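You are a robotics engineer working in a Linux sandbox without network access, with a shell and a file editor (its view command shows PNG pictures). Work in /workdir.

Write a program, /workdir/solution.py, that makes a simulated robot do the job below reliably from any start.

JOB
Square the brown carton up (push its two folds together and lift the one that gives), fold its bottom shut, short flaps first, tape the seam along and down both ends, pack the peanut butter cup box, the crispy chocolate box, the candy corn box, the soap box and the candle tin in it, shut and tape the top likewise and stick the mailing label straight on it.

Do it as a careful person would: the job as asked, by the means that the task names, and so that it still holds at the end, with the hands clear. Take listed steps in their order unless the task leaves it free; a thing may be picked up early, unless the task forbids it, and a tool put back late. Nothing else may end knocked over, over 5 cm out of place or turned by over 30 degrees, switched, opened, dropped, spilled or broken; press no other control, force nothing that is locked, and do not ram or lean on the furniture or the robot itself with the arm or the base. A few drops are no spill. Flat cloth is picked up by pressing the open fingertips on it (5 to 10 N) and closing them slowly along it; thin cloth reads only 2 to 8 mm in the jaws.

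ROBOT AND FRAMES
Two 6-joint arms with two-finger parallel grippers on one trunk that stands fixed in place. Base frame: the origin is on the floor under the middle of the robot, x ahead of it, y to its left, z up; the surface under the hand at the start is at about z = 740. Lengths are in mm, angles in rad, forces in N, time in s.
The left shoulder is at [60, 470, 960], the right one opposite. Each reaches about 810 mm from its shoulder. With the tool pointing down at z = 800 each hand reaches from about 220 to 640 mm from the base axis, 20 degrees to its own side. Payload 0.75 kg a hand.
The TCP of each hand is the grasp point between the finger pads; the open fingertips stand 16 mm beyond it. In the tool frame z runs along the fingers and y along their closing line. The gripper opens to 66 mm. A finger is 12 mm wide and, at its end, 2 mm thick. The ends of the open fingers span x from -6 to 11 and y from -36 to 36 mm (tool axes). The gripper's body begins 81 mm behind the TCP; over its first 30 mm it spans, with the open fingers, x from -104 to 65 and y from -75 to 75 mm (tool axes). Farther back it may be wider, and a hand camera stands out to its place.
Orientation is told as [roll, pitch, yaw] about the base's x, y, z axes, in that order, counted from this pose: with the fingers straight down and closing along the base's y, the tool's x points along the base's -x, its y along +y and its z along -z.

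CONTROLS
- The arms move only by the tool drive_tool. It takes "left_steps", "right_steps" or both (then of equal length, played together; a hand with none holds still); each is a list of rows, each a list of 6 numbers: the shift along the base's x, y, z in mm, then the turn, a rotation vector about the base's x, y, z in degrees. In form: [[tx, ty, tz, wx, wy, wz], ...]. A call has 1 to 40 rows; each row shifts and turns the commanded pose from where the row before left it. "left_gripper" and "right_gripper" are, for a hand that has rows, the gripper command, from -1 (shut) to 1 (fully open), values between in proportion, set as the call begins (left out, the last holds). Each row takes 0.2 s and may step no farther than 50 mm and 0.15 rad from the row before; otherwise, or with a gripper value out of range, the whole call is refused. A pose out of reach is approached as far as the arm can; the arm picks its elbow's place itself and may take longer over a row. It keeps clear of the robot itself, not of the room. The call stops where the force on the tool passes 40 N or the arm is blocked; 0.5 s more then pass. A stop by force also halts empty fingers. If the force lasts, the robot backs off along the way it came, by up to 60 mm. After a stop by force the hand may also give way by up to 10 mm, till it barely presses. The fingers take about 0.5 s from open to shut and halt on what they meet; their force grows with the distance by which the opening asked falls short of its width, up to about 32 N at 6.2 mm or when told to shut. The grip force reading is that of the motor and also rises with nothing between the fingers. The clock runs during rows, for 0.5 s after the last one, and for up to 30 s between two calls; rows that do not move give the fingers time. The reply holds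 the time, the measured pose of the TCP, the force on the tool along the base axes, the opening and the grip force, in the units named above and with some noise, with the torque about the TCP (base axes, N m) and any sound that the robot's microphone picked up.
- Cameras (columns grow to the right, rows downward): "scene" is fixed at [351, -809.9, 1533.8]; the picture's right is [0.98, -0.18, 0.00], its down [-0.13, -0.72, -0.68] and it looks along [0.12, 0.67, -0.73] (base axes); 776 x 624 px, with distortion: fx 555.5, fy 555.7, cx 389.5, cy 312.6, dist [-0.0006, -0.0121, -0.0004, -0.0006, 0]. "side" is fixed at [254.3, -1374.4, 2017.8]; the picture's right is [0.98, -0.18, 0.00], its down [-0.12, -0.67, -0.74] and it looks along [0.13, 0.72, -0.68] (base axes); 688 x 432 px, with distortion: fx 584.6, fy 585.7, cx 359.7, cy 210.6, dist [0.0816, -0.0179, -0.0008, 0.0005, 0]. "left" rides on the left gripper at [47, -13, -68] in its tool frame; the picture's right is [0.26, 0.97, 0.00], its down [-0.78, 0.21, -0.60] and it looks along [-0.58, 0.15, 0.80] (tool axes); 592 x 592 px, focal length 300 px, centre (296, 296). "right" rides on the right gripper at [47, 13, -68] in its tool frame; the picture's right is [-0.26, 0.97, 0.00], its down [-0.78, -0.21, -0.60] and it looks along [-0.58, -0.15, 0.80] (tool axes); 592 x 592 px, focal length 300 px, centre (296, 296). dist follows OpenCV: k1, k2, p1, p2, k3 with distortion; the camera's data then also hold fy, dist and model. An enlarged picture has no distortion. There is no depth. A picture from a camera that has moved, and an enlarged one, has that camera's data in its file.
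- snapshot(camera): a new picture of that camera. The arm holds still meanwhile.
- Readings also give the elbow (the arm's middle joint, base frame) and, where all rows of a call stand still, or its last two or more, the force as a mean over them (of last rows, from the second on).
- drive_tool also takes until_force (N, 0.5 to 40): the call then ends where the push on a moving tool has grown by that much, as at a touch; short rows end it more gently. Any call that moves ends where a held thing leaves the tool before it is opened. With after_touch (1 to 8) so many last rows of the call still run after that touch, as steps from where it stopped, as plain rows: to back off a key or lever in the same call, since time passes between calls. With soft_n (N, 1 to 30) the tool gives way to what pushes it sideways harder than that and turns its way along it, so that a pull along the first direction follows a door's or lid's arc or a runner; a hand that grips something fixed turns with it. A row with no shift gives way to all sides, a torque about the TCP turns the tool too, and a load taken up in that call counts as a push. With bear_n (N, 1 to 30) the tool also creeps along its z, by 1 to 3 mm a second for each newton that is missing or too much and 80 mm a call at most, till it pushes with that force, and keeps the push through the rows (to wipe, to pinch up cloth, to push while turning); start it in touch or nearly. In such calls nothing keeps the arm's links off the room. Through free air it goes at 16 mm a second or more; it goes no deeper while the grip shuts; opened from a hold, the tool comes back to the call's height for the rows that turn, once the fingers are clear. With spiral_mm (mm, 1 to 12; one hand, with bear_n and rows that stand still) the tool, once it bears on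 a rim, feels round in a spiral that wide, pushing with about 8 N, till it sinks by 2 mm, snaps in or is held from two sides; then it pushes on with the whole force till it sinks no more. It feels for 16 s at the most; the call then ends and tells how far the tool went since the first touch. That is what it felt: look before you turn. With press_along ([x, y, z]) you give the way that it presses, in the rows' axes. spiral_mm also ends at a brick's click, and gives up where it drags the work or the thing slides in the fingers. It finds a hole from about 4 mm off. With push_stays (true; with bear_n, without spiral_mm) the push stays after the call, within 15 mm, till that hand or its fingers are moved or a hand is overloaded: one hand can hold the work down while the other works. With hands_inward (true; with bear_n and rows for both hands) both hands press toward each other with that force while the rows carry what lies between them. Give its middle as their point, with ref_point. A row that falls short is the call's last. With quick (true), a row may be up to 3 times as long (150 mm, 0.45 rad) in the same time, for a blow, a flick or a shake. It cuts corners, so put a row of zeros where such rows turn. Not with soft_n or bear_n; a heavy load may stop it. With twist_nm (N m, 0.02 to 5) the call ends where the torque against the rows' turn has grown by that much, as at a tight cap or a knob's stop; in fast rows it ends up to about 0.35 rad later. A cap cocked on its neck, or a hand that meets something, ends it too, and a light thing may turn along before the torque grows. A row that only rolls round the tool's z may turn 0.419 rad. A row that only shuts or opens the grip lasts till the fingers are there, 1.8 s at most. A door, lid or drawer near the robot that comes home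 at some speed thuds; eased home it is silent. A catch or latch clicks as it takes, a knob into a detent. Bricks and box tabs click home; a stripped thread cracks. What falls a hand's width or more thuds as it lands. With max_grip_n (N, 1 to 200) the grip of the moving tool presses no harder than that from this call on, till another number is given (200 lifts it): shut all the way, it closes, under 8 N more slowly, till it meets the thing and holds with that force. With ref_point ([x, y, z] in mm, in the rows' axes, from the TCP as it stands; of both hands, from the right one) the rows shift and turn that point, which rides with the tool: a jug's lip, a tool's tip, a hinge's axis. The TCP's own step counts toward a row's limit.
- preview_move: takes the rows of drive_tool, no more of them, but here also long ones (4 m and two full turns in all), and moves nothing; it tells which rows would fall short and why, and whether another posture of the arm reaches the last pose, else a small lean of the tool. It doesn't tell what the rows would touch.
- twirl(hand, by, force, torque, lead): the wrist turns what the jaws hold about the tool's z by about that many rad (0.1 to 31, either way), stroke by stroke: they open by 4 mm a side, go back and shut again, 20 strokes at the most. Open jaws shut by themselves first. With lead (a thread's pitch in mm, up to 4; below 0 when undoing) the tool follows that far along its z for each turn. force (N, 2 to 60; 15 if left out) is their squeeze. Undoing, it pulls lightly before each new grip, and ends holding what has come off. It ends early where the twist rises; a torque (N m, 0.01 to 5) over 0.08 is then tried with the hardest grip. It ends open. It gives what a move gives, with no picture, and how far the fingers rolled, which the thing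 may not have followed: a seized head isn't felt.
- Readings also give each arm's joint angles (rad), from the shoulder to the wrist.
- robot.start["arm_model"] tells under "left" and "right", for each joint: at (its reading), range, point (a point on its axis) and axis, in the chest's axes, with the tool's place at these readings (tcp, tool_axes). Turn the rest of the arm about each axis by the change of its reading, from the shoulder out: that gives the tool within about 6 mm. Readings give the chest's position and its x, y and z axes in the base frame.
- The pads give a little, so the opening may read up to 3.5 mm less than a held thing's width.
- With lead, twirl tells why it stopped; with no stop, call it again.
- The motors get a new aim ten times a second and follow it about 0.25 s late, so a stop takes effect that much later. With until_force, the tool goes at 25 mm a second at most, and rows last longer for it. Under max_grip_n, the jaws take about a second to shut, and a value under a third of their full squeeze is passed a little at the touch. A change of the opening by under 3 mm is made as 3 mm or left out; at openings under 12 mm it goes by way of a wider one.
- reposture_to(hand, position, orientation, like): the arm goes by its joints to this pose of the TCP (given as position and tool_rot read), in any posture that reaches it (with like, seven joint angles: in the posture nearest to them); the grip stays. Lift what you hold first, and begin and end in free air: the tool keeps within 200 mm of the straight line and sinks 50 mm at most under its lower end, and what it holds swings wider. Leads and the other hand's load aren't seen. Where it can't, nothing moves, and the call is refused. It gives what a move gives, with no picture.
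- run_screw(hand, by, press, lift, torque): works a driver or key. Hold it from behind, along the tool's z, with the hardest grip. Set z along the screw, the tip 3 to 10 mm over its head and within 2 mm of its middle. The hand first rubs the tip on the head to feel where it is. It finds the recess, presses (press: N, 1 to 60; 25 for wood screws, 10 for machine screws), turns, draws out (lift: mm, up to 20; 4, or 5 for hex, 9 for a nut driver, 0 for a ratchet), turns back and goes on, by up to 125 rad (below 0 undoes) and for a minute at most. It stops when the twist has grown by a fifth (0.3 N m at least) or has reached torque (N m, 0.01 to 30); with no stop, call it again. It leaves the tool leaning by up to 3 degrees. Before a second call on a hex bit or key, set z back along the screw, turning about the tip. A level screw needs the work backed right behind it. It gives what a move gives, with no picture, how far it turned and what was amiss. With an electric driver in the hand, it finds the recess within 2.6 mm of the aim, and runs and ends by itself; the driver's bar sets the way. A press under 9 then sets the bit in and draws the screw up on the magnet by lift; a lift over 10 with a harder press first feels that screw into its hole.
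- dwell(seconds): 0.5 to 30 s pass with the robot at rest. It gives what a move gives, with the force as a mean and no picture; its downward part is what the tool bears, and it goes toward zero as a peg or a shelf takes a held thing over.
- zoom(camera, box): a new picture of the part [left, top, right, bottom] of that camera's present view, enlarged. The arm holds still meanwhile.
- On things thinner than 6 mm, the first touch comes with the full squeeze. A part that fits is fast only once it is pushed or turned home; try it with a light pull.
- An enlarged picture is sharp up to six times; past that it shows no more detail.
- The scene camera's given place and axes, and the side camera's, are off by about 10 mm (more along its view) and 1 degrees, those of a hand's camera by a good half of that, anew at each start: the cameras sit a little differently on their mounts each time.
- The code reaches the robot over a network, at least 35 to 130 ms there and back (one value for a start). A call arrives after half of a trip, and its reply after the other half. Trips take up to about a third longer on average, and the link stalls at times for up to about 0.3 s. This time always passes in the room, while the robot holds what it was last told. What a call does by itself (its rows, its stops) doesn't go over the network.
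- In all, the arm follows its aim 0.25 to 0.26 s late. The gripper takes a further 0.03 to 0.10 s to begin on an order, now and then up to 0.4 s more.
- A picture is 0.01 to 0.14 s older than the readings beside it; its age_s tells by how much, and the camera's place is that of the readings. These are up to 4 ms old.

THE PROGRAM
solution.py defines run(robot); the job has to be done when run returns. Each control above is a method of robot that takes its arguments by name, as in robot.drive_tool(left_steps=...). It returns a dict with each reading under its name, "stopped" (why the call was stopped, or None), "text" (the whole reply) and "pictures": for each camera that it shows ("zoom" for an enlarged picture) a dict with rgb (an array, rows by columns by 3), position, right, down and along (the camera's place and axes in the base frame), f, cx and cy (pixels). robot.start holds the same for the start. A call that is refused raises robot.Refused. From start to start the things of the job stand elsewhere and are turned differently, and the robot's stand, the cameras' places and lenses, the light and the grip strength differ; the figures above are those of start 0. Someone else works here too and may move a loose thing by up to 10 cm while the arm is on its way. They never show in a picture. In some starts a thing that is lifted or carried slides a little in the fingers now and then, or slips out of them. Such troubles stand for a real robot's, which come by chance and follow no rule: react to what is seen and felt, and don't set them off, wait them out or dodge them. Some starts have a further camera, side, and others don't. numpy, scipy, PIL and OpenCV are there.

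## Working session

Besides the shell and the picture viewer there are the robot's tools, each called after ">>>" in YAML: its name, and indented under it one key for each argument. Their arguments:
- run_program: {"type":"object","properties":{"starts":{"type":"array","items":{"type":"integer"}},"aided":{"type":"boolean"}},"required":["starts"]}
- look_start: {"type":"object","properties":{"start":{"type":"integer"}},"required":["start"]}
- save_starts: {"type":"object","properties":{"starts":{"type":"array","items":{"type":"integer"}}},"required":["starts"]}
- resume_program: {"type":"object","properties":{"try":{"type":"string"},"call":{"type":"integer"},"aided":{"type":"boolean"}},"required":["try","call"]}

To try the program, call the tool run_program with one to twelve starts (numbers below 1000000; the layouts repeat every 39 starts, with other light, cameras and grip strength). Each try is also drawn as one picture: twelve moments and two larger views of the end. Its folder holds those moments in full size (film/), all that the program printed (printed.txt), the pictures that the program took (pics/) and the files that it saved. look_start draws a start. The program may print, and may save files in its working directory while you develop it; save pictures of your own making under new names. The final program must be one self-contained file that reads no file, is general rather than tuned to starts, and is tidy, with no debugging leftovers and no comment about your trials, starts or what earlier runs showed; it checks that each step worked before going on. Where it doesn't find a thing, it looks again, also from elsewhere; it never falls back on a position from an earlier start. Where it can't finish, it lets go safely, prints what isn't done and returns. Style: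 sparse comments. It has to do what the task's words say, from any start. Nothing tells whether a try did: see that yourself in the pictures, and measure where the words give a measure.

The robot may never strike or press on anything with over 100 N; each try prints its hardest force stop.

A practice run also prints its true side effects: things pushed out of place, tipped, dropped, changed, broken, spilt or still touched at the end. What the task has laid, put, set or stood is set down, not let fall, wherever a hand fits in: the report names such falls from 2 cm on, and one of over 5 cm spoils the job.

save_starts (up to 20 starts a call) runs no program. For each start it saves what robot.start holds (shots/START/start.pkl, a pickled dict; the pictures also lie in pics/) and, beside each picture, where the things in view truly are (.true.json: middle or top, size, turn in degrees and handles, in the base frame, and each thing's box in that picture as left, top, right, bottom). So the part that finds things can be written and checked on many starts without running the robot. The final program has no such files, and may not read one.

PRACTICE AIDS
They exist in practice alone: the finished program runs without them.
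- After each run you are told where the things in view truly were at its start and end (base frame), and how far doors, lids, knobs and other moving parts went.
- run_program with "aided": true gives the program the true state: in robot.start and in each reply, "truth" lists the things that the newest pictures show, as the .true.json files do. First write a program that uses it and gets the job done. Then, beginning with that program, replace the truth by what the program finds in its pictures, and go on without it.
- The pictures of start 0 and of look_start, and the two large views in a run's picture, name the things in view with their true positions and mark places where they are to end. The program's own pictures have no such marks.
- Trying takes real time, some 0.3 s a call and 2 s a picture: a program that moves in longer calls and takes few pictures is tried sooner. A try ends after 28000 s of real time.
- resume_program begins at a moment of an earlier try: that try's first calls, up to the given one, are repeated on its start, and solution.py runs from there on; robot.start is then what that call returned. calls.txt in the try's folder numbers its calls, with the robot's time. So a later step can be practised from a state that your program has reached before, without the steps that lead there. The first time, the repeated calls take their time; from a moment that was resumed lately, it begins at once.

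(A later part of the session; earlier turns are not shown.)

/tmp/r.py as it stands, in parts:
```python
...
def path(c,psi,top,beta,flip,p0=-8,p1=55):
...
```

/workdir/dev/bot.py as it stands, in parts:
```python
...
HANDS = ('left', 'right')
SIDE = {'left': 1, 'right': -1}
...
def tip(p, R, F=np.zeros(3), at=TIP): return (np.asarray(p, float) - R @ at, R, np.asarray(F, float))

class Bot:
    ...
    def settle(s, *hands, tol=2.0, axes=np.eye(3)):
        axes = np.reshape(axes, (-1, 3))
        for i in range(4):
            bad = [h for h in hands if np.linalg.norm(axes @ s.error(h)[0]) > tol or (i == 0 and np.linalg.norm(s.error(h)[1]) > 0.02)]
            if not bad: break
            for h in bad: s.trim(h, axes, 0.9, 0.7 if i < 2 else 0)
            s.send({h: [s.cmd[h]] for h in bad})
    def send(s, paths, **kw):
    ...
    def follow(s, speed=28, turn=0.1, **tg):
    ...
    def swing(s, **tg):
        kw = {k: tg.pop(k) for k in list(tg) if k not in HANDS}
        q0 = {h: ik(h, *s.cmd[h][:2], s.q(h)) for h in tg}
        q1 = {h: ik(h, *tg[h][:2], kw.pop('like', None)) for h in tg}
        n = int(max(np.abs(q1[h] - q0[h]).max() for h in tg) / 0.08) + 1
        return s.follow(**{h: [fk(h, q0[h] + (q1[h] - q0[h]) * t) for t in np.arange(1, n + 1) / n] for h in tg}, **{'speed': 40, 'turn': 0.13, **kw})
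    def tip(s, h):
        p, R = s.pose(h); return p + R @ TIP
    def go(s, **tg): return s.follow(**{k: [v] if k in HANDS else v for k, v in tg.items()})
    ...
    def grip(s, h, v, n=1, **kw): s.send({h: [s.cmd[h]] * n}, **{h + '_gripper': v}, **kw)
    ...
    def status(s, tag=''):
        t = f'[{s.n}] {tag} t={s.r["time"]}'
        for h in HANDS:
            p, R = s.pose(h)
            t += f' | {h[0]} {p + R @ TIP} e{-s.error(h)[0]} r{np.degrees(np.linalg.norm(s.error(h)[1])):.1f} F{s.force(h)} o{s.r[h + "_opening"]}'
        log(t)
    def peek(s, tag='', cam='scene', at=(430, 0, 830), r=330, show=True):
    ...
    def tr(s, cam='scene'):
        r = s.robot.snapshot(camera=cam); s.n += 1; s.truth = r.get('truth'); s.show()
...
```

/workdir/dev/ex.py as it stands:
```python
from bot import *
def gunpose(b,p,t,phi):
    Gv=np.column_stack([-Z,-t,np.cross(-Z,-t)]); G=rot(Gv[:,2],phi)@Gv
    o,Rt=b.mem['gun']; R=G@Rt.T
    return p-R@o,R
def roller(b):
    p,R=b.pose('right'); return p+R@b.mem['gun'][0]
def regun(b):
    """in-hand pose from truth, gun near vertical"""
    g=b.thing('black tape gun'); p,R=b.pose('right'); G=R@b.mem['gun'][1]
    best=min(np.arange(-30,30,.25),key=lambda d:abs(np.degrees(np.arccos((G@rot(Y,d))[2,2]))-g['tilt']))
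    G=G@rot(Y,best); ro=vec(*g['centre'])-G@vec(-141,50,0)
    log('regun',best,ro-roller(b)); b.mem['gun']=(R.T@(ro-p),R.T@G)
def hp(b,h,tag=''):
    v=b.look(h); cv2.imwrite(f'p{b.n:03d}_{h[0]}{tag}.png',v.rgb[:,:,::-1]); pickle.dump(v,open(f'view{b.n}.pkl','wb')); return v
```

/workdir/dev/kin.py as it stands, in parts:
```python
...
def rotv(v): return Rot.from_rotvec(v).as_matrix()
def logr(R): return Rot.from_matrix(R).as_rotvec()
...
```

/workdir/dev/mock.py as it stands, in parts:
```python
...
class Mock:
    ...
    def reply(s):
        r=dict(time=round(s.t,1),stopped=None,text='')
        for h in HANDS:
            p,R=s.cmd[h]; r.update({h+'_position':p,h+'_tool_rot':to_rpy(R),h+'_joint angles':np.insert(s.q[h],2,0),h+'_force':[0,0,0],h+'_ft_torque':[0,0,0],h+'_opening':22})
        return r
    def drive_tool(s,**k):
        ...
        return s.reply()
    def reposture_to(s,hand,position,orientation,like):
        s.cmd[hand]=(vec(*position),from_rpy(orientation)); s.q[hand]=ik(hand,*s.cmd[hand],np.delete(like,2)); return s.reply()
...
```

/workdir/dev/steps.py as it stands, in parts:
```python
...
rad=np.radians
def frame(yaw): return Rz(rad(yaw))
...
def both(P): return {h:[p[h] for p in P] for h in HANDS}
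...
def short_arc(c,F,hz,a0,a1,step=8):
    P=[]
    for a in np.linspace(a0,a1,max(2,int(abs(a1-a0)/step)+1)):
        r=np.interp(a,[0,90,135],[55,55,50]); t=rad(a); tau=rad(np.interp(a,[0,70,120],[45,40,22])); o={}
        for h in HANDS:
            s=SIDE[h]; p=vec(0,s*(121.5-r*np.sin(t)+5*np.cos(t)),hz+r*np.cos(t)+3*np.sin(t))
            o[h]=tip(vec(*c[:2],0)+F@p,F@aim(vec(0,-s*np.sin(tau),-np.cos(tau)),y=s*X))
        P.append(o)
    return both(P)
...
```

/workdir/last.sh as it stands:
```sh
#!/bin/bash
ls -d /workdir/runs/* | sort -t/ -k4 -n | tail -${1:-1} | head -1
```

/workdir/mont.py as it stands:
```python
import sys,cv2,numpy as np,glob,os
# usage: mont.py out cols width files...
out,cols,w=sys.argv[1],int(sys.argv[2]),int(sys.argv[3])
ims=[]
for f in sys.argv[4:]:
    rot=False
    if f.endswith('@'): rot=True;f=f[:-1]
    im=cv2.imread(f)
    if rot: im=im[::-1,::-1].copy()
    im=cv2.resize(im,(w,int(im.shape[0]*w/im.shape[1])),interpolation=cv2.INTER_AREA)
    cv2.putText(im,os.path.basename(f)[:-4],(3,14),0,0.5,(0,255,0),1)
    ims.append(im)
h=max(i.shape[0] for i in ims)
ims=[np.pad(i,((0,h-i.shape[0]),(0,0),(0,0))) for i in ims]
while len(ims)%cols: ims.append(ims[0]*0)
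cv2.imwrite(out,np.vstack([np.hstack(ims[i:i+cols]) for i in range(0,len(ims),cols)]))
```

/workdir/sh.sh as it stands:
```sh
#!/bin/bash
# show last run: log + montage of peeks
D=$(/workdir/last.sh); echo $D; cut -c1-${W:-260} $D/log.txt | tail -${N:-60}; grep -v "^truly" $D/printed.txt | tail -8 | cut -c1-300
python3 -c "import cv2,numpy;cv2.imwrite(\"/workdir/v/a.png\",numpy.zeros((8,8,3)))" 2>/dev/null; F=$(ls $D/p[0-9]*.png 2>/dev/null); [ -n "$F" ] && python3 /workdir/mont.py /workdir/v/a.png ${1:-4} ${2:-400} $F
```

>>> resume_program:
  try: "019_start16"
  call: 40
  aided: true

```text
start 16: the program ran to its end; ended at 137 s after 48 calls; force stops 0; side effects: none; picture: runs/025_start16/film.png
truly, at the start (base frame, mm): brown carton middle [439.0, 75.0, 742.0], turned -90.0 degrees; peanut butter cup box middle [611.0, 437.0, 760.0], turned -6.0 degrees; brown carton inside top [394.0, 75.0, 828.0], turned -90.0 degrees; crispy chocolate box middle [601.0, 345.0, 759.0], turned -4.0 degrees; candy corn box middle [477.0, 452.0, 761.0], turned -9.0 degrees; soap box middle [472.0, 359.0, 761.0], turned -6.0 degrees; candle tin middle [384.0, 408.0, 764.0], turned -96.0 degrees; mailing label middle [464.0, -469.0, 821.0], turned -90.0 degrees; brown carton back bottom flap middle [345.0, -95.0, 752.0], turned to 0.0 degrees (shut 90.0, open 0.0); brown carton front bottom flap middle [345.0, 75.0, 742.0], turned to 0.0 degrees (shut 90.0, open 0.0); brown carton left bottom flap middle [349.0, 110.0, 749.0], turned to 0.0 degrees (shut 90.0, open 0.0); brown carton back wall middle [439.0, -95.0, 752.0], turned to 178.0 degrees (shut 90.0, open 0.0); brown carton right bottom flap middle [349.0, -130.0, 745.0], turned to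 -0.0 degrees (shut 90.0, open 0.0); brown carton left wall middle [439.0, 110.0, 749.0], turned to 2.0 degrees (shut 90.0, open 0.0); brown carton right wall middle [439.0, -130.0, 745.0], turned to 2.0 degrees (shut 90.0, open 0.0); brown carton back top flap middle [533.0, -95.0, 752.0], turned to 0.0 degrees (shut 90.0, open 0.0)
truly, at the end (base frame, mm): brown carton middle [450.0, 178.0, 742.0], turned -91.0 degrees; peanut butter cup box middle [611.0, 438.0, 760.0], turned -6.0 degrees; crispy chocolate box middle [601.0, 345.0, 759.0], turned -4.0 degrees; candy corn box middle [477.0, 453.0, 761.0], turned -9.0 degrees; soap box middle [472.0, 360.0, 761.0], turned -6.0 degrees; candle tin middle [384.0, 408.0, 764.0], turned -96.0 degrees; mailing label middle [464.0, -469.0, 821.0], turned -90.0 degrees; brown carton left wall middle [450.0, 245.0, 810.0], turned to 50.0 degrees (shut 90.0, open 0.0); brown carton left top flap middle [540.0, 244.0, 810.0], turned to -0.0 degrees (shut 90.0, open 0.0); brown carton right wall middle [448.0, 2.0, 808.0], turned to 50.0 degrees (shut 90.0, open 0.0); brown carton left bottom flap middle [360.0, 246.0, 810.0], turned to -0.0 degrees (shut 90.0, open 0.0); brown carton right top flap middle [538.0, 2.0, 808.0], turned to -0.0 degrees (shut 90.0, open 0.0); brown carton back wall middle [449.0, 69.0, 876.0], turned to 130.0 degrees (shut 90.0, open 0.0); brown carton right bottom flap middle [358.0, 3.0, 808.0], turned to -0.0 degrees (shut 90.0, open 0.0); brown carton front top flap middle [543.0, 178.0, 742.0], turned to 0.2 degrees (shut 90.0, open 0.0); brown carton back top flap middle [542.0, 69.0, 876.0], turned to 0.0 degrees (shut 90.0, open 0.0)
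truly, parts that move: brown carton back bottom flap turns from 90 (shut) to 0 (open) degrees: 0 at the start, 0 to 0 on the way, 0 at the end; brown carton front bottom flap turns from 90 (shut) to 0 (open) degrees: 0 at the start, 0 to 0.5 on the way, 0.5 at the end; brown carton left bottom flap turns from 90 (shut) to 0 (open) degrees: 0 at the start, 0 to 0 on the way, -0 at the end; brown carton back wall turns from 90 (shut) to 0 (open) degrees: 178 at the start, 86.1 to 178 on the way, 130 at the end; brown carton right bottom flap turns from 90 (shut) to 0 (open) degrees: -0 at the start, -0 to -0 on the way, -0 at the end; brown carton left wall turns from 90 (shut) to 0 (open) degrees: 2 at the start, 2 to 93.9 on the way, 50 at the end; brown carton right wall turns from 90 (shut) to 0 (open) degrees: 2 at the start, 2 to 93.9 on the way, 50 at the end; brown carton back top flap turns from 90 (shut) to 0 (open) degrees: 0 at the start, 0 to 0 on the way, 0 at the end
```

```bash
cd /workdir; ./sh.sh 4 400
```

```text
/workdir/runs/025_start16
[40] resumed t=66.1 | l [436.2  36.9 964.9] e[-2.8 -3.1 -2.1] r0.9 F[ 0.7  0.8 -2.8] o66.0 | r [ 442.2 -129.8  929.3] e[ 3.2 -1.3 -2.1] r1.1 F[ 1.   0.4 -1.3] o66.0
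[49] a clamp t=83.3 | l [461.2 199.7 861.3] e[ 7.5 -0.2  8.3] r0.8 F[-2.8 11.5  2. ] o50.0 | r [466.  -49.6 855. ] e[3.7 0.4 2. ] r0.8 F[ -2.2 -12.7   1. ] o50.0
[50] lift t=84.5 | l [451.4 183.1 884.4] e[ -2.2 -16.8  11.4] r2.0 F[-0.9  1.6 -3.2] o50.0 | r [447.  -32.  873.7] e[-15.4  17.9   0.7] r2.1 F[-0.3 -0.1 -3.7] o50.0
      C [453.0, 120.0, 771.0] y-89.0 t14, back B=0, back T=0, back wall=127, left B=-0, left T=-0, left wall=53, right B=-0, right T=-0, right wall=53
[58] b clamp t=96.0 | l [458.7 205.4 853.1] e[5.1 5.5 0.1] r1.1 F[-5.  15.5  2.7] o50.2 | r [467.1 -55.6 853.3] e[ 4.7 -5.7  0.3] r0.9 F[ -1.5 -17.1   1.3] o50.0
[59] lift t=97.0 | l [457.5 202.2 873. ] e[ 3.9  2.2 -0. ] r1.9 F[-0.3 10.  -3.4] o50.0 | r [465.7 -52.2 870.6] e[ 3.4 -2.3 -2.4] r1.5 F[  0.  -10.7  -3.3] o50.0
      C [459.0, 141.0, 742.0] y-89.0 t0, back B=0, back T=0, back wall=117, left B=-0, left T=-0, left wall=63, right B=-0, right T=-0, right wall=63
[71] c clamp t=111.9 | l [453.2 184.5 863.2] e[ -0.5 -15.4  10.2] r1.2 F[-2.6  3.2  1.2] o0.0 | r [446.2 -30.4 855.6] e[-16.1  19.5   2.6] r2.0 F[-2.6 -3.4  0.5] o0.0
[72] lift t=113.1 | l [450.5 183.2 882.3] e[ -3.2 -16.8   9.3] r1.7 F[-0.5  1.2 -3.3] o0.0 | r [445.9 -29.8 873. ] e[-16.5  20.1   0. ] r2.3 F[ 1.  -0.1 -3.5] o0.0
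      C [445.0, 128.0, 770.0] y-92.0 t13, back B=0, back T=0, back wall=129, left B=-0, left T=-0, left wall=51, right B=-0, right T=-0, right wall=51
[84] e clamp t=133.1 | l [464.3 205.2 858.2] e[10.7  5.2  5.2] r1.4 F[-5.2 18.2  3.4] o50.0 | r [476.2 -59.  864.2] e[13.9 -9.1 11.2] r1.0 F[ -4.8 -19.5  -0.7] o49.5
[85] lift t=134.2 | l [464.2 202.9 876.8] e[10.6  3.   3.8] r2.2 F[-0.6 13.  -2.2] o49.8 | r [475.2 -54.6 880.7] e[12.8 -4.6  7.7] r2.0 F[  0.8 -11.5  -3.2] o49.5
      C [456.0, 164.0, 746.0] y-89.0 t2, back B=0, back T=0, back wall=126, left B=-0, left T=-0, left wall=54, right B=-0, right T=-0, right wall=54
```

View /workdir/v/a.png

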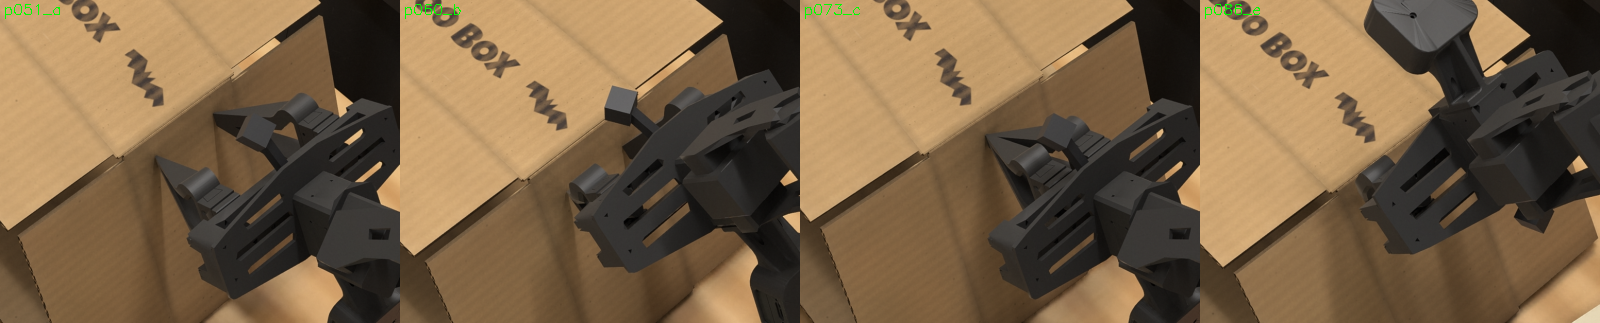

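```bash
cd /workdir
cat >> dev/steps.py <<'E'
def axes(psi):
    F=frame(psi); return F@X,F@Y
def long_pinch(c,psi,z,tilt=25,out=0,along=40):
    n,t=axes(psi); o={}
    for h in HANDS:
        s=SIDE[h]; d=-s*t*np.sin(rad(tilt))-Z*np.cos(rad(tilt))
        o[h]=(vec(c[0],c[1],z)+s*(86.5*n+along*t)-out*d,aim(d,y=s*n))
    return o
def long_arc(c,psi,hz,a0,a1,step=8,sink=0,force=0):
    n,t=axes(psi); P=[]
    for a in np.linspace(a0,a1,max(2,int(abs(a1-a0)/step)+1)):
        r=55; A=rad(a); tau=rad(np.interp(a,[0,90],[50,40])); o={}
        for h in HANDS:
            s=SIDE[h]; p=vec(c[0],c[1],hz+r*np.cos(A)+4*np.sin(A)-sink)+s*n*(86.5-r*np.sin(A)+5*np.cos(A))+s*25*t
            o[h]=tip(p,aim(-s*n*np.sin(tau)-Z*np.cos(tau),y=-s*t),-Z*force)
        P.append(o)
    return both(P)
E
cat > solution.py <<'E'
import sys; sys.path.insert(0,'/workdir/dev')
from steps import *
def run(robot):
    b=Bot(robot,'024_start16',77)
    c=vec(373,6,876); F=frame(-1); hz=923
    b.settle(*HANDS)
    b.follow(**short_arc(c,F,hz,50,90)); b.settle(*HANDS,axes=X,tol=3); b.follow(**short_arc(c,F,hz,90,140)); b.status('135'); b.grip('left',-.3,40); b.tr()
    b.follow(**short_arc(c,F,hz,135,60)); b.tr()
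    b.go(**{h:(b.cmd[h][0]+vec(0,SIDE[h]*20,70),b.cmd[h][1]) for h in HANDS})
    b.go(**long_pinch(c,-1,997,out=45),left_gripper=0,right_gripper=0); b.settle(*HANDS); b.status('pre')
    b.go(**long_pinch(c,-1,997),speed=10); b.send({h:[b.cmd[h]]*2 for h in HANDS},left_gripper=-1,right_gripper=-1); b.status('shut'); b.peek('shut',at=(400,0,900),r=250)
    c1=vec(410,-20,876)
    b.follow(**both([long_pinch(c,-1,1007)]+[long_pinch(c+(c1-c)*f,-1+61*f,1007) for f in np.linspace(0,1,9)[1:]]+[long_pinch(c1,60,996)]),speed=12); b.status('yawed'); b.peek('yawed',at=(400,0,900),r=250)
    b.send({h:[b.cmd[h]]*2 for h in HANDS},left_gripper=0,right_gripper=0)
    b.go(**long_pinch(c1,60,997,out=45)); b.tr()
    n,t=axes(60); A=long_arc(c1,60,927,0,8)
    b.go(**{h:(A[h][0][0]+SIDE[h]*n*25+Z*55,A[h][0][1]) for h in HANDS},left_gripper=1,right_gripper=1)
    b.go(**{h:(A[h][0][0]+SIDE[h]*n*20,A[h][0][1]) for h in HANDS}); b.settle(*HANDS)
    b.follow(**long_arc(c1,60,927,0,45)); b.status('45'); b.peek('45',at=(400,0,900),r=250)
    b.follow(**long_arc(c1,60,927,45,90)); b.status('90'); b.peek('90',at=(400,0,900),r=250)
    b.follow(**long_arc(c1,60,927,90,90,sink=6)); b.status('sink'); b.grip('left',1,40); b.grip('left',1,30); b.tr()
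    b.follow(**long_arc(c1,60,927,90,30)); b.status('30'); b.peek('30',at=(400,0,900),r=250)
E
python3 dev/mock.py -v| cut -c1-200
```

```text
  call 78  left step 0.07 margin 0.90 q [0.73, 0.32, 1.66, 0.58, 0.86, -1.17] right step 0.09 margin 0.89 q [0.78, 0.33, 1.64, 0.51, 0.84, -1.07]
  call 79  left step 0.07 margin 0.83 q [0.76, 0.37, 1.65, 0.38, 0.89, -1.03] right step 0.07 margin 0.82 q [0.8, 0.38, 1.63, 0.3, 0.88, -0.93]
  call 80  left step 0.00 margin 0.86 q [0.76, 0.37, 1.65, 0.38, 0.89, -1.03]
  call 82  left step 0.08 margin 0.84 q [0.66, 0.22, 1.75, 0.78, 0.85, -1.36] right step 0.08 margin 0.82 q [0.71, 0.23, 1.74, 0.71, 0.82, -1.26]
  call 84  left step 0.06 margin 1.00 q [0.62, 0.11, 1.64, 0.68, 1.03, -1.22] right step 0.06 margin 0.99 q [0.67, 0.12, 1.63, 0.61, 0.99, -1.13]
  call 85  left step 0.27 margin 0.62 q [0.68, 0.61, 0.82, 0.35, 1.45, -0.91] right step 0.13 margin 1.06 q [0.99, 0.16, 1.51, 0.21, 1.12, -0.62]
  call 86  left step 0.03 margin 0.57 q [0.7, 0.65, 0.9, 0.35, 1.34, -0.93] right step 0.03 margin 0.99 q [1.02, 0.23, 1.56, 0.23, 1.01, -0.63]
  call 87  left step 0.00 margin 0.57 q [0.7, 0.65, 0.9, 0.35, 1.34, -0.93] right step 0.00 margin 0.99 q [1.02, 0.23, 1.56, 0.23, 1.01, -0.63]
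  call 89  left step 0.10 margin 0.57 q [0.89, 0.34, 1.39, -0.17, 1.01, 0.43] right step 0.11 margin 0.41 q [0.65, 0.61, 0.96, 0.36, 1.75, -1.91]
  call 91  left step 0.00 margin 0.88 q [0.89, 0.34, 1.39, -0.17, 1.01, 0.43] right step 0.00 margin 0.45 q [0.65, 0.61, 0.96, 0.36, 1.75, -1.91]
  call 92  left step 0.06 margin 0.88 q [0.91, 0.25, 1.35, -0.16, 1.12, 0.42] right step 0.15 margin 0.25 q [0.62, 0.68, 0.69, 0.39, 1.95, -1.86]
  call 94  left step 0.16 margin 0.56 q [0.46, 0.63, 0.9, 0.89, 1.64, -1.59] right step 0.15 margin 0.25 q [0.71, -0.16, 2.01, 0.52, 0.51, -0.71]
  call 95  left step 0.10 margin 0.56 q [0.48, 0.65, 1.08, 0.89, 1.51, -1.72] right step 0.17 margin 0.99 q [0.72, -0.05, 2.12, 0.79, 0.36, -1.0]
  call 96  left step 0.04 margin 0.57 q [0.62, 0.65, 1.05, 0.8, 1.41, -1.6] right step 0.09 margin 0.99 q [0.79, 0.16, 1.84, 0.44, 0.44, -0.62]
  call 98  left step 0.02 margin 0.54 q [0.68, 0.69, 1.09, 0.72, 1.32, -1.58] right step 0.03 margin 0.93 q [0.81, 0.29, 1.74, 0.33, 0.47, -0.51]
  call 100  left step 0.02 margin 0.53 q [0.68, 0.69, 1.1, 0.73, 1.31, -1.6] right step 0.02 margin 0.92 q [0.81, 0.3, 1.76, 0.35, 0.45, -0.53]
  call 101  left step 0.00 margin 0.53 q [0.68, 0.69, 1.1, 0.73, 1.31, -1.6]
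  call 102  left step 0.00 margin 0.53 q [0.68, 0.69, 1.1, 0.73, 1.31, -1.6]
  call 104  left step 0.03 margin 0.53 q [0.58, 0.62, 1.06, 0.84, 1.44, -1.63] right step 0.04 margin 0.92 q [0.77, 0.09, 1.91, 0.52, 0.41, -0.7]
mock ok 55
```

>>> resume_program:
  try: "024_start16"
  call: 77
  aided: true

```text
start 16: the program ran to its end; ended at 193 s after 39 calls; force stops 0; side effects: parcel is still touched; parcel back bottom is still touched; parcel front bottom is still touched; picture: runs/026_start16/film.png
truly, at the start (base frame, mm): brown carton middle [439.0, 75.0, 742.0], turned -90.0 degrees; peanut butter cup box middle [611.0, 437.0, 760.0], turned -6.0 degrees; brown carton inside top [394.0, 75.0, 828.0], turned -90.0 degrees; crispy chocolate box middle [601.0, 345.0, 759.0], turned -4.0 degrees; candy corn box middle [477.0, 452.0, 761.0], turned -9.0 degrees; soap box middle [472.0, 359.0, 761.0], turned -6.0 degrees; candle tin middle [384.0, 408.0, 764.0], turned -96.0 degrees; mailing label middle [464.0, -469.0, 821.0], turned -90.0 degrees; brown carton back bottom flap middle [345.0, -95.0, 752.0], turned to 0.0 degrees (shut 90.0, open 0.0); brown carton front bottom flap middle [345.0, 75.0, 742.0], turned to 0.0 degrees (shut 90.0, open 0.0); brown carton left bottom flap middle [349.0, 110.0, 749.0], turned to 0.0 degrees (shut 90.0, open 0.0); brown carton back wall middle [439.0, -95.0, 752.0], turned to 178.0 degrees (shut 90.0, open 0.0); brown carton right bottom flap middle [349.0, -130.0, 745.0], turned to -0.0 degrees (shut 90.0, open 0.0); brown carton left wall middle [439.0, 110.0, 749.0], turned to 2.0 degrees (shut 90.0, open 0.0); brown carton right wall middle [439.0, -130.0, 745.0], turned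 to 2.0 degrees (shut 90.0, open 0.0); brown carton back top flap middle [533.0, -95.0, 752.0], turned to 0.0 degrees (shut 90.0, open 0.0)
truly, at the end (base frame, mm): brown carton middle [403.0, -67.0, 876.0], turned -22.0 degrees; peanut butter cup box middle [611.0, 437.0, 760.0], turned -6.0 degrees; crispy chocolate box middle [601.0, 345.0, 759.0], turned -4.0 degrees; candy corn box middle [477.0, 452.0, 761.0], turned -9.0 degrees; soap box middle [472.0, 359.0, 761.0], turned -6.0 degrees; candle tin middle [384.0, 408.0, 764.0], turned -96.0 degrees; mailing label middle [464.0, -469.0, 821.0], turned -90.0 degrees; brown carton back bottom flap middle [467.0, 90.0, 970.0], turned to 5.8 degrees (shut 90.0, open 0.0); brown carton front bottom flap middle [404.0, -63.0, 970.0], turned to 4.8 degrees (shut 90.0, open 0.0); brown carton back wall middle [469.0, 94.0, 876.0], turned to 90.9 degrees (shut 90.0, open 0.0); brown carton right bottom flap middle [509.0, -15.0, 928.0], turned to 83.5 degrees (shut 90.0, open 0.0); brown carton left bottom flap middle [362.0, 42.0, 930.0], turned to 80.5 degrees (shut 90.0, open 0.0); brown carton right wall middle [549.0, -31.0, 876.0], turned to 89.1 degrees (shut 90.0, open 0.0); brown carton front top flap middle [403.0, -67.0, 783.0], turned to -1.0 degrees (shut 90.0, open 0.0); brown carton back top flap middle [469.0, 93.0, 783.0], turned to 1.7 degrees (shut 90.0, open 0.0); brown carton left wall middle [323.0, 59.0, 876.0], turned to 89.1 degrees (shut 90.0, open 0.0)
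truly, parts that move: brown carton back bottom flap turns from 90 (shut) to 0 (open) degrees: 0 at the start, -0.9 to 15.5 on the way, 5.8 at the end; brown carton front bottom flap turns from 90 (shut) to 0 (open) degrees: 0 at the start, 0 to 17 on the way, 4.8 at the end; brown carton left bottom flap turns from 90 (shut) to 0 (open) degrees: 0 at the start, 0 to 133.4 on the way, 80.5 at the end; brown carton back wall turns from 90 (shut) to 0 (open) degrees: 178 at the start, 88 to 178 on the way, 90.9 at the end; brown carton right bottom flap turns from 90 (shut) to 0 (open) degrees: -0 at the start, -0 to 137.9 on the way, 83.5 at the end; brown carton left wall turns from 90 (shut) to 0 (open) degrees: 2 at the start, 2 to 92 on the way, 89.1 at the end; brown carton right wall turns from 90 (shut) to 0 (open) degrees: 2 at the start, 2 to 92 on the way, 89.1 at the end; brown carton back top flap turns from 90 (shut) to 0 (open) degrees: 0 at the start, 0 to 2.6 on the way, 1.7 at the end
```

```bash
cd /workdir; ./sh.sh 3 500
```

```text
/workdir/runs/026_start16
[77] resumed t=126.2 | l [380.1  81.2 960.7] e[ 2.1 -1.4  0. ] r0.8 F[ 4.5 -2.4 -0.9] o23.5 | r [380.  -78.2 962.4] e[2.  4.4 1.7] r2.5 F[ 3.   2.8 -1. ] o23.5
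[83] 135 t=133.6 | l [371.8  85.4 890.9] e[-2.7 -6.1  4.3] r0.7 F[ 3.4 -4.4  1.8] o23.5 | r [369.3 -71.3 887.9] e[-2.2  8.2  1.3] r0.5 F[4.  6.1 1.9] o23.5
      C [286.0, 7.0, 876.0] y-91.0 t90, back wall=89, front B=1, left B=133, left T=-0, left wall=91, right B=138, right T=-0, right wall=91
      C [286.0, 7.0, 876.0] y-91.0 t90, back B=-1, back wall=89, front B=1, left B=81, left wall=91, right B=84, right T=-0, right wall=91
[93] pre t=151.7 | l [ 459.8   60.1 1025.1] e[-0.7 -0.2  3.5] r0.7 F[-0.5  0.8 -2.3] o33.5 | r [ 285.6  -48.2 1019.7] e[ 0.1  0.1 -1.9] r0.7 F[-0.8 -0.6 -1.5] o33.5
[95] shut t=154.6 | l [458.8  43.3 992.5] e[-1.4  2.  11.6] r0.6 F[-4.7  4.3  0.5] o2.5 | r [286.1 -30.5 985.2] e[ 0.3 -1.2  4.4] r0.2 F[ 1.1 -0.6  7.2] o2.5
      C [285.0, 8.0, 876.0] y-91.0 t90, back B=1, back wall=90, front B=1, front T=1, left B=81, left wall=90, right B=84, right wall=90
[97] yawed t=159.2 | l [419.4  72.5 991. ] e[-1.9 -0.8 11.2] r1.2 F[ 0.6 -2.   7.8] o2.5 | r [ 401.6 -115.6  985.2] e[ 2.9 -2.3  5.4] r0.6 F[4.5 3.2 8.7] o2.2
      C [364.0, -98.0, 876.0] y-30.0 t90, back B=0, back wall=89, front B=0, front T=1, left B=81, left wall=91, right B=84, right wall=91
      C [364.0, -97.0, 876.0] y-30.0 t90, back B=0, back wall=89, front B=0, front T=1, left B=81, left wall=91, right B=84, right wall=91
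[107] 45 t=172.3 | l [452.2  69.2 971.4] e[38.3 32.4  2.7] r4.3 F[ 1.5 13.7  2.3] o66.0 | r [409.6 -87.2 964.1] e[  3.5 -10.4  -4.6] r1.5 F[ -9.4 -17.    3.5] o65.8
      C [384.0, -83.0, 876.0] y-26.0 t90, back B=16, back wall=90, front B=17, front T=-1, left B=81, left wall=90, right B=83, right wall=90
STOP 109 stopped in row 6 (left hand): the arm was blocked (hand on something outside); the commanded pose is now the measured one
[109] 90 t=174.2 | l [477.6  91.8 947.7] e[0. 0. 0.] r0.0 F[-1.2  4.9 -1.2] o66.0 | r [424.3 -85.3 938.9] e[ 0. -0.  0.] r0.0 F[ 2.   0.  -0.2] o66.0
      C [399.0, -69.0, 876.0] y-23.0 t90, back B=8, back T=1, back wall=90, front B=6, front T=-1, left B=81, left wall=90, right B=83, right wall=90
STOP 111 stopped in row 5 (left hand): the arm was blocked (hand on something outside); the commanded pose is now the measured one
[111] sink t=176.0 | l [484.9  95.5 930.7] e[-0. -0. -0.] r0.0 F[ 6.5 -1.2  0.5] o66.0 | r [428.8 -84.6 923.5] e[-0. -0. -0.] r0.0 F[2.8 1.2 2.1] o66.0
      C [403.0, -67.0, 876.0] y-22.0 t90, back B=6, back T=2, back wall=91, front B=5, front T=-2, left B=80, left wall=89, right B=84, right wall=89
STOP 115 stopped in row 6 (left hand): the arm was blocked (hand on something outside); the commanded pose is now the measured one
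[115] 30 t=193.1 | l [483.4  95.2 936.7] e[-0. -0. -0.] r0.0 F[ 2.7 -0.1  1.9] o66.0 | r [428.  -84.9 923.6] e[ 0. -0. -0.] r0.0 F[1.  0.9 0.6] o66.0
      C [403.0, -67.0, 876.0] y-22.0 t90, back B=6, back T=2, back wall=91, front B=5, front T=-1, left B=80, left wall=89, right B=84, right wall=89
```

View /workdir/v/a.png

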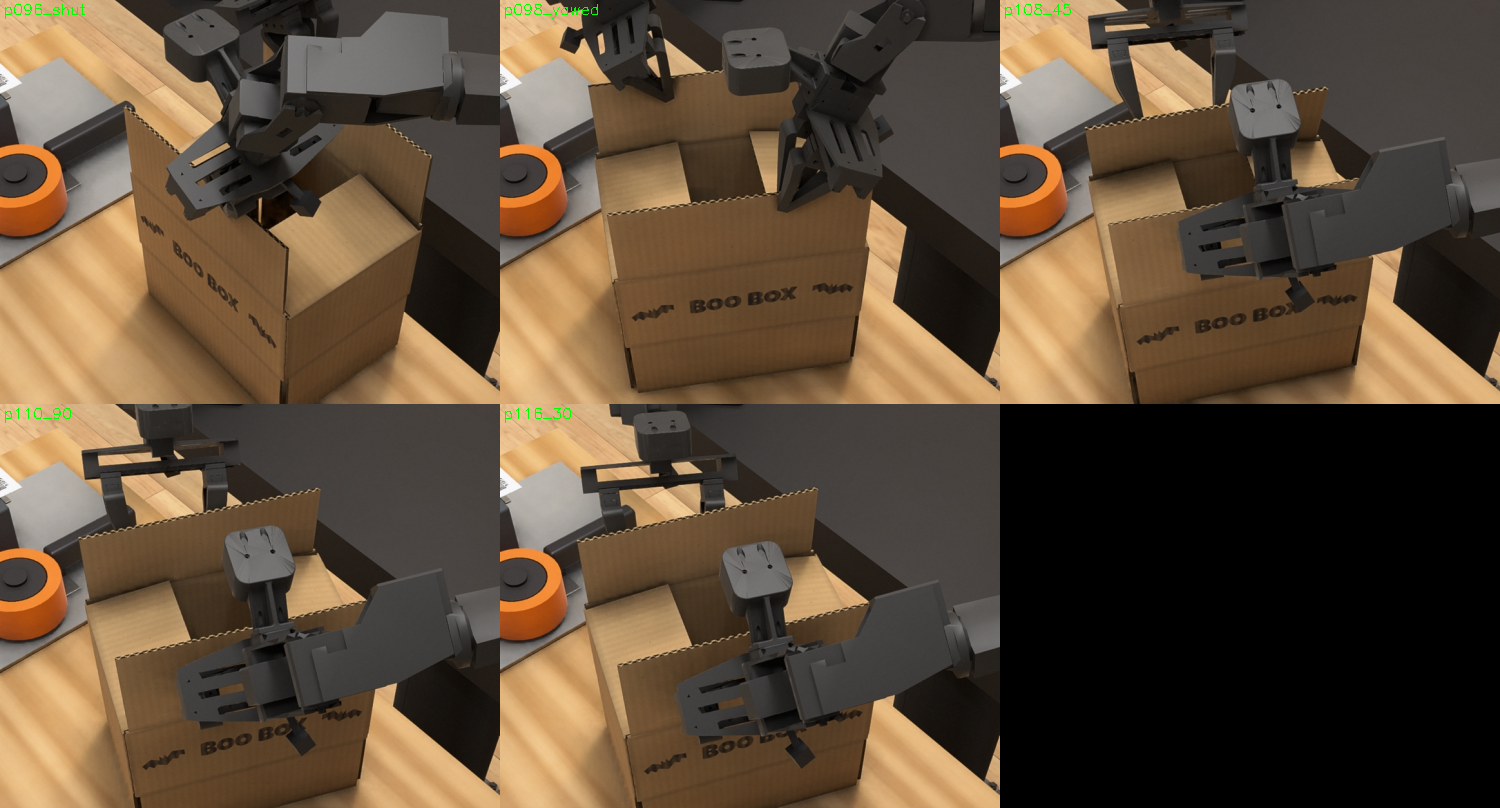

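```bash
cd /workdir
python3 - <<'E'
s=open('dev/steps.py').read()
s=s.replace("r=np.interp(a,[0,90,135],[55,55,50]); t=rad(a); tau=rad(np.interp(a,[0,70,120],[45,40,22]))","r=np.interp(a,[0,90,135],[55,55,55]); t=rad(a); tau=rad(np.interp(a,[0,70,120,150],[45,40,22,2]))")
open('dev/steps.py','w').write(s)
E
cat > solution.py <<'E'
import sys; sys.path.insert(0,'/workdir/dev')
from steps import *
def run(robot):
    b=Bot(robot,'024_start16',77)
    c=vec(373,6,876); F=frame(-1); hz=923
    b.settle(*HANDS)
    for top,waits in ((133,(20,30,30)),(150,(10,20)),(165,(10,))):
      for w in waits:
        b.follow(**short_arc(c,F,hz,60,90)); b.settle(*HANDS,axes=X,tol=3); b.follow(**short_arc(c,F,hz,90,top)); b.status(f'{top} {w}')
        robot.dwell(seconds=w); b.n+=1; b.tr()
        b.follow(**short_arc(c,F,hz,top,60)); b.tr()
    b.go(**{h:(b.cmd[h][0]+vec(0,SIDE[h]*120,110),b.cmd[h][1]) for h in HANDS})
    out=[]
    for pose in ((420,200,1020),(480,300,880)):
      b.swing(**{h:(vec(*pose)*(1,SIDE[h],1),rot(X,-20*SIDE[h])@R0) for h in HANDS})
      for j in range(6):
        q0={h:ik(h,*b.raw[h],b.q(h)) for h in HANDS}
        for d in (50,60,50,40,30,20,10,0,10,20,30,50,0):
            a={}
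            for h in HANDS:
                q=q0[h]-np.eye(6)[j]*d/1000; p,R=fk(h,q); p0,Ra=b.raw[h]
                row=np.r_[(p-p0).round(1),np.degrees(logr(R@Ra.T)).round(2)]; b.raw[h]=(p0+row[:3],rotv(np.radians(row[3:]))@Ra); a[h+'_steps']=[row.tolist()]
            b.r=robot.drive_tool(**a); q1={h:b.q(h) for h in HANDS}
            if d in(0,50): b.r=robot.dwell(seconds=1.5)
            out.append([(j,d,q1[h]-q0[h],b.q(h)-q0[h]) for h in HANDS])
    pickle.dump(out,open('dead.pkl','wb'))
E
python3 - <<'E'
s=open('/workdir/dev/mock.py').read()
s=s.replace("    def reposture_to","    def dwell(s,seconds): s.t+=seconds; return s.reply()\n    def reposture_to")
open('/workdir/dev/mock.py','w').write(s)
E
python3 dev/mock.py | cut -c1-200
```

```text
mock ok 400
```

>>> resume_program:
  try: "024_start16"
  call: 77
  aided: true

```text
start 16: the program ran to its end; ended at 570 s after 259 calls; force stops 0; side effects: none; picture: runs/027_start16/film.png
truly, at the start (base frame, mm): brown carton middle [439.0, 75.0, 742.0], turned -90.0 degrees; peanut butter cup box middle [611.0, 437.0, 760.0], turned -6.0 degrees; brown carton inside top [394.0, 75.0, 828.0], turned -90.0 degrees; crispy chocolate box middle [601.0, 345.0, 759.0], turned -4.0 degrees; candy corn box middle [477.0, 452.0, 761.0], turned -9.0 degrees; soap box middle [472.0, 359.0, 761.0], turned -6.0 degrees; candle tin middle [384.0, 408.0, 764.0], turned -96.0 degrees; mailing label middle [464.0, -469.0, 821.0], turned -90.0 degrees; brown carton back bottom flap middle [345.0, -95.0, 752.0], turned to 0.0 degrees (shut 90.0, open 0.0); brown carton front bottom flap middle [345.0, 75.0, 742.0], turned to 0.0 degrees (shut 90.0, open 0.0); brown carton left bottom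 flap middle [349.0, 110.0, 749.0], turned to 0.0 degrees (shut 90.0, open 0.0); brown carton back wall middle [439.0, -95.0, 752.0], turned to 178.0 degrees (shut 90.0, open 0.0); brown carton right bottom flap middle [349.0, -130.0, 745.0], turned to -0.0 degrees (shut 90.0, open 0.0); brown carton left wall middle [439.0, 110.0, 749.0], turned to 2.0 degrees (shut 90.0, open 0.0); brown carton right wall middle [439.0, -130.0, 745.0], turned to 2.0 degrees (shut 90.0, open 0.0); brown carton back top flap middle [533.0, -95.0, 752.0], turned to 0.0 degrees (shut 90.0, open 0.0)
truly, at the end (base frame, mm): brown carton middle [294.0, 9.0, 876.0], turned -92.0 degrees; peanut butter cup box middle [611.0, 437.0, 760.0], turned -6.0 degrees; brown carton inside top [381.0, 7.0, 921.0], turned -92.0 degrees; crispy chocolate box middle [601.0, 345.0, 759.0], turned -4.0 degrees; candy corn box middle [477.0, 452.0, 761.0], turned -9.0 degrees; soap box middle [472.0, 359.0, 761.0], turned -6.0 degrees; candle tin middle [384.0, 408.0, 764.0], turned -96.0 degrees; mailing label middle [464.0, -469.0, 821.0], turned -90.0 degrees; black tape gun middle [458.0, -326.0, 775.0], turned 0.0 degrees; tool board middle [459.0, -395.0, 743.0], turned -90.0 degrees; treat board middle [512.0, 403.0, 743.0], turned -96.0 degrees; label feeder middle [490.0, -469.0, 783.0], turned -90.0 degrees; brown carton left wall middle [384.0, 128.0, 876.0], turned to 89.6 degrees (shut 90.0, open 0.0); brown carton right wall middle [377.0, -115.0, 876.0], turned to 89.6 degrees (shut 90.0, open 0.0); brown carton left top flap middle [384.0, 128.0, 787.0], turned to -0.0 degrees (shut 90.0, open 0.0); brown carton right top flap middle [377.0, -115.0, 787.0], turned to -0.0 degrees (shut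 90.0, open 0.0)
truly, parts that move: brown carton back bottom flap turns from 90 (shut) to 0 (open) degrees: 0 at the start, -1.5 to 0 on the way, -1.3 at the end; brown carton front bottom flap turns from 90 (shut) to 0 (open) degrees: 0 at the start, -1.2 to 0.8 on the way, -1.2 at the end; brown carton left bottom flap turns from 90 (shut) to 0 (open) degrees: 0 at the start, 0 to 164.3 on the way, 100.7 at the end; brown carton back wall turns from 90 (shut) to 0 (open) degrees: 178 at the start, 89.1 to 178 on the way, 90.4 at the end; brown carton right bottom flap turns from 90 (shut) to 0 (open) degrees: -0 at the start, -0 to 164 on the way, 100.2 at the end; brown carton left wall turns from 90 (shut) to 0 (open) degrees: 2 at the start, 2 to 90.9 on the way, 89.6 at the end; brown carton right wall turns from 90 (shut) to 0 (open) degrees: 2 at the start, 2 to 90.9 on the way, 89.6 at the end; brown carton back top flap turns from 90 (shut) to 0 (open) degrees: 0 at the start, 0 to 0 on the way, 0 at the end
```

```bash
cd /workdir; ./sh.sh 3 500; python3 - <<'E'
import pickle,numpy as np,subprocess
D=subprocess.check_output('/workdir/last.sh').decode().strip()
o=pickle.load(open(D+'/dead.pkl','rb'))
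for i in range(0,len(o),13):
  for k in (0,1):
    r=[x[k] for x in o[i:i+13]]; j=r[0][0]
    print('LR'[k],j+1,' '.join(f'{d}:{-a[j]*1000:.0f}'+(f'/{-b[j]*1000:.0f}' if d in(0,50) else '') for _,d,a,b in r))
E
```

```text
/workdir/runs/027_start16
[77] resumed t=126.2 | l [380.1  81.2 960.7] e[ 2.1 -1.4  0. ] r0.8 F[ 4.5 -2.4 -0.9] o23.5 | r [380.  -78.2 962.4] e[2.  4.4 1.7] r2.5 F[ 3.   2.8 -1. ] o23.5
[83] 133 20 t=133.3 | l [387.1  90.1 895.1] e[12.8  6.3  7.4] r0.8 F[-3.6 11.5  1.5] o23.5 | r [381.7 -76.1 888.5] e[10.  -4.2  0.8] r1.3 F[ -3.7 -11.    2. ] o23.5
      C [288.0, 7.0, 876.0] y-91.0 t90, back B=-1, back wall=89, left B=133, left T=-0, left wall=91, right B=142, right T=-0, right wall=91
      C [288.0, 7.0, 876.0] y-91.0 t90, back B=-1, back wall=89, front B=1, left B=81, left wall=91, right B=86, right T=-0, right wall=91
[89] 133 30 t=160.4 | l [383.8  90.1 890.8] e[9.4 6.2 3.1] r0.5 F[-3.4 11.4  2.1] o23.5 | r [379.6 -77.6 888.6] e[ 7.9 -5.8  0.9] r1.2 F[ -2.5 -10.3   0.9] o23.5
      C [288.0, 8.0, 876.0] y-91.0 t90, back B=-1, back wall=89, left B=137, left T=-0, left wall=91, right B=142, right T=-0, right wall=91
      C [288.0, 8.0, 876.0] y-91.0 t90, back B=-1, back wall=89, front B=1, left B=83, left wall=91, right B=86, right T=-0, right wall=91
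[95] 133 30 t=197.7 | l [382.6  90.8 888.8] e[8.3 7.  1.1] r0.6 F[-3.4  9.5  1.4] o23.5 | r [378.6 -75.9 889.3] e[ 7.  -4.   1.6] r1.2 F[ -2.9 -10.4   1.5] o23.5
      C [288.0, 8.0, 876.0] y-91.0 t90, back B=-1, back wall=90, left B=143, left T=-0, left wall=90, right B=136, right T=-0, right wall=90
      C [287.0, 8.0, 876.0] y-91.0 t90, back B=-1, back wall=90, front B=1, left B=87, left T=-0, left wall=90, right B=86, right wall=90
[101] 150 10 t=235.3 | l [405.9 109.  886. ] e[31.4 13.4  9.1] r4.2 F[-1.9 27.6 -2.7] o23.2 | r [401.6 -94.2 889.3] e[ 30.1 -10.5  12.4] r4.0 F[ -4.2 -26.7  -1.9] o23.2
      C [307.0, 9.0, 884.0] y-91.0 t90, back B=-2, back wall=90, left B=164, left T=-0, left wall=90, right B=164, right T=-0, right wall=90
      C [294.0, 9.0, 876.0] y-91.0 t90, back B=-1, back wall=91, front B=-1, left B=100, left T=-0, left wall=89, right B=100, right wall=89
[107] 150 20 t=253.2 | l [404.3 108.8 886.1] e[29.7 13.1  9.2] r4.4 F[-2.8 26.4 -0.4] o23.2 | r [401.2 -93.1 890. ] e[29.8 -9.4 13.2] r3.9 F[ -2.5 -27.1  -2.7] o23.5
      C [310.0, 8.0, 885.0] y-92.0 t90, back B=-1, back wall=90, left B=164, left T=-0, left wall=90, right B=163, right T=-0, right wall=90
      C [294.0, 8.0, 876.0] y-91.0 t90, back B=-1, back wall=90, front B=-1, left B=101, left T=-0, left wall=90, right B=100, right wall=90
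[113] 165 10 t=281.3 | l [388.4 107.3 880.2] e[13.6 -1.1  9.6] r4.4 F[3.7 4.4 0.7] o23.2 | r [386.1 -94.7 885.5] e[14.9  1.7 14.8] r3.9 F[ 3.9 -5.2 -0.8] o23.5
      C [294.0, 8.0, 881.0] y-91.0 t90, back B=-1, back wall=90, left B=164, left T=-0, left wall=90, right B=164, right T=-0, right wall=90
      C [294.0, 9.0, 876.0] y-92.0 t90, back B=-1, back wall=90, front B=-1, left B=101, left T=-0, left wall=90, right B=100, right wall=90
L 1 50:49/49 60:56 50:52/52 40:39 30:32 20:23 10:14 0:4/4 10:5 20:16 30:26 50:47/47 0:-3/-3
R 1 50:53/53 60:63 50:58/56 40:46 30:40 20:28 10:19 0:5/5 10:12 20:19 30:28 50:51/51 0:0/0
L 2 50:33/33 60:40 50:40/40 40:40 30:33 20:27 10:12 0:3/3 10:3 20:3 30:12 50:29/31 0:5/3
R 2 50:31/35 60:40 50:40/42 40:42 30:40 20:28 10:19 0:7/7 10:7 20:7 30:14 50:35/35 0:15/14
L 3 50:35/41 60:48 50:49/48 40:42 30:32 20:28 10:13 0:-1/-1 10:-1 20:4 30:18 50:35/37 0:-3/-3
R 3 50:39/41 60:53 50:55/55 40:51 30:44 20:37 10:24 0:15/13 10:17 20:24 30:32 50:53/55 0:18/17
L 4 50:50/51 60:62 50:57/57 40:50 30:44 20:25 10:17 0:6/6 10:11 20:24 30:29 50:51/51 0:10/10
R 4 50:36/40 60:45 50:47/47 40:33 30:27 20:19 10:1 0:-9/-11 10:-9 20:5 30:19 50:41/41 0:-6/-8
L 5 50:47/47 60:59 50:61/61 40:52 30:43 20:36 10:19 0:5/5 10:5 20:19 30:24 50:47/54 0:13/8
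R 5 50:29/29 60:44 50:44/44 40:41 30:22 20:13 10:2 0:-8/-8 10:-8 20:6 30:20 50:32/34 0:-3/-5
L 6 50:38/39 60:53 50:46/46 40:36 30:27 20:17 10:8 0:1/1 10:4 20:11 30:24 50:39/39 0:3/1
R 6 50:44/44 60:61 50:56/54 40:49 30:39 20:21 10:16 0:-0/-0 10:4 20:20 30:21 50:49/49 0:7/7
L 1 50:49/49 60:56 50:51/51 40:42 30:32 20:23 10:12 0:0/0 10:5 20:19 30:28 50:47/47 0:0/0
R 1 50:57/57 60:63 50:59/59 40:49 30:38 20:28 10:21 0:7/7 10:8 20:22 30:35 50:54/54 0:7/7
L 2 50:29/31 60:39 50:39/39 40:39 30:38 20:27 10:17 0:5/5 10:5 20:5 30:12 50:32/32 0:8/8
R 2 50:38/40 60:50 50:50/52 40:52 30:47 20:36 10:28 0:17/15 10:15 20:15 30:19 50:36/38 0:21/19
L 3 50:31/34 60:43 50:45/43 40:32 30:24 20:15 10:6 0:-8/-9 10:-9 20:3 30:15 50:32/32 0:-9/-11
R 3 50:38/42 60:50 50:50/50 40:40 30:36 20:21 10:14 0:3/3 10:3 20:7 30:17 50:38/38 0:1/0
L 4 50:47/47 60:59 50:57/57 40:45 30:40 20:22 10:19 0:0/-2 10:12 20:12 30:24 50:40/40 0:0/-2
R 4 50:30/33 60:37 50:37/37 40:30 30:21 20:12 10:-4 0:-9/-9 10:-5 20:5 30:14 50:28/30 0:-12/-12
L 5 50:52/54 60:66 50:62/59 40:52 30:47 20:29 10:21 0:5/5 10:12 20:21 30:36 50:56/56 0:15/15
R 5 50:30/32 60:44 50:42/42 40:37 30:25 20:14 10:7 0:-5/-5 10:-7 20:2 30:11 50:30/32 0:-3/-3
L 6 50:43/43 60:57 50:56/56 40:56 30:31 20:28 10:5 0:3/3 10:7 20:12 30:28 50:43/43 0:3/-2
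R 6 50:46/50 60:65 50:63/63 40:60 30:48 20:29 10:23 0:13/13 10:18 20:25 30:27 50:57/57 0:13/13
```

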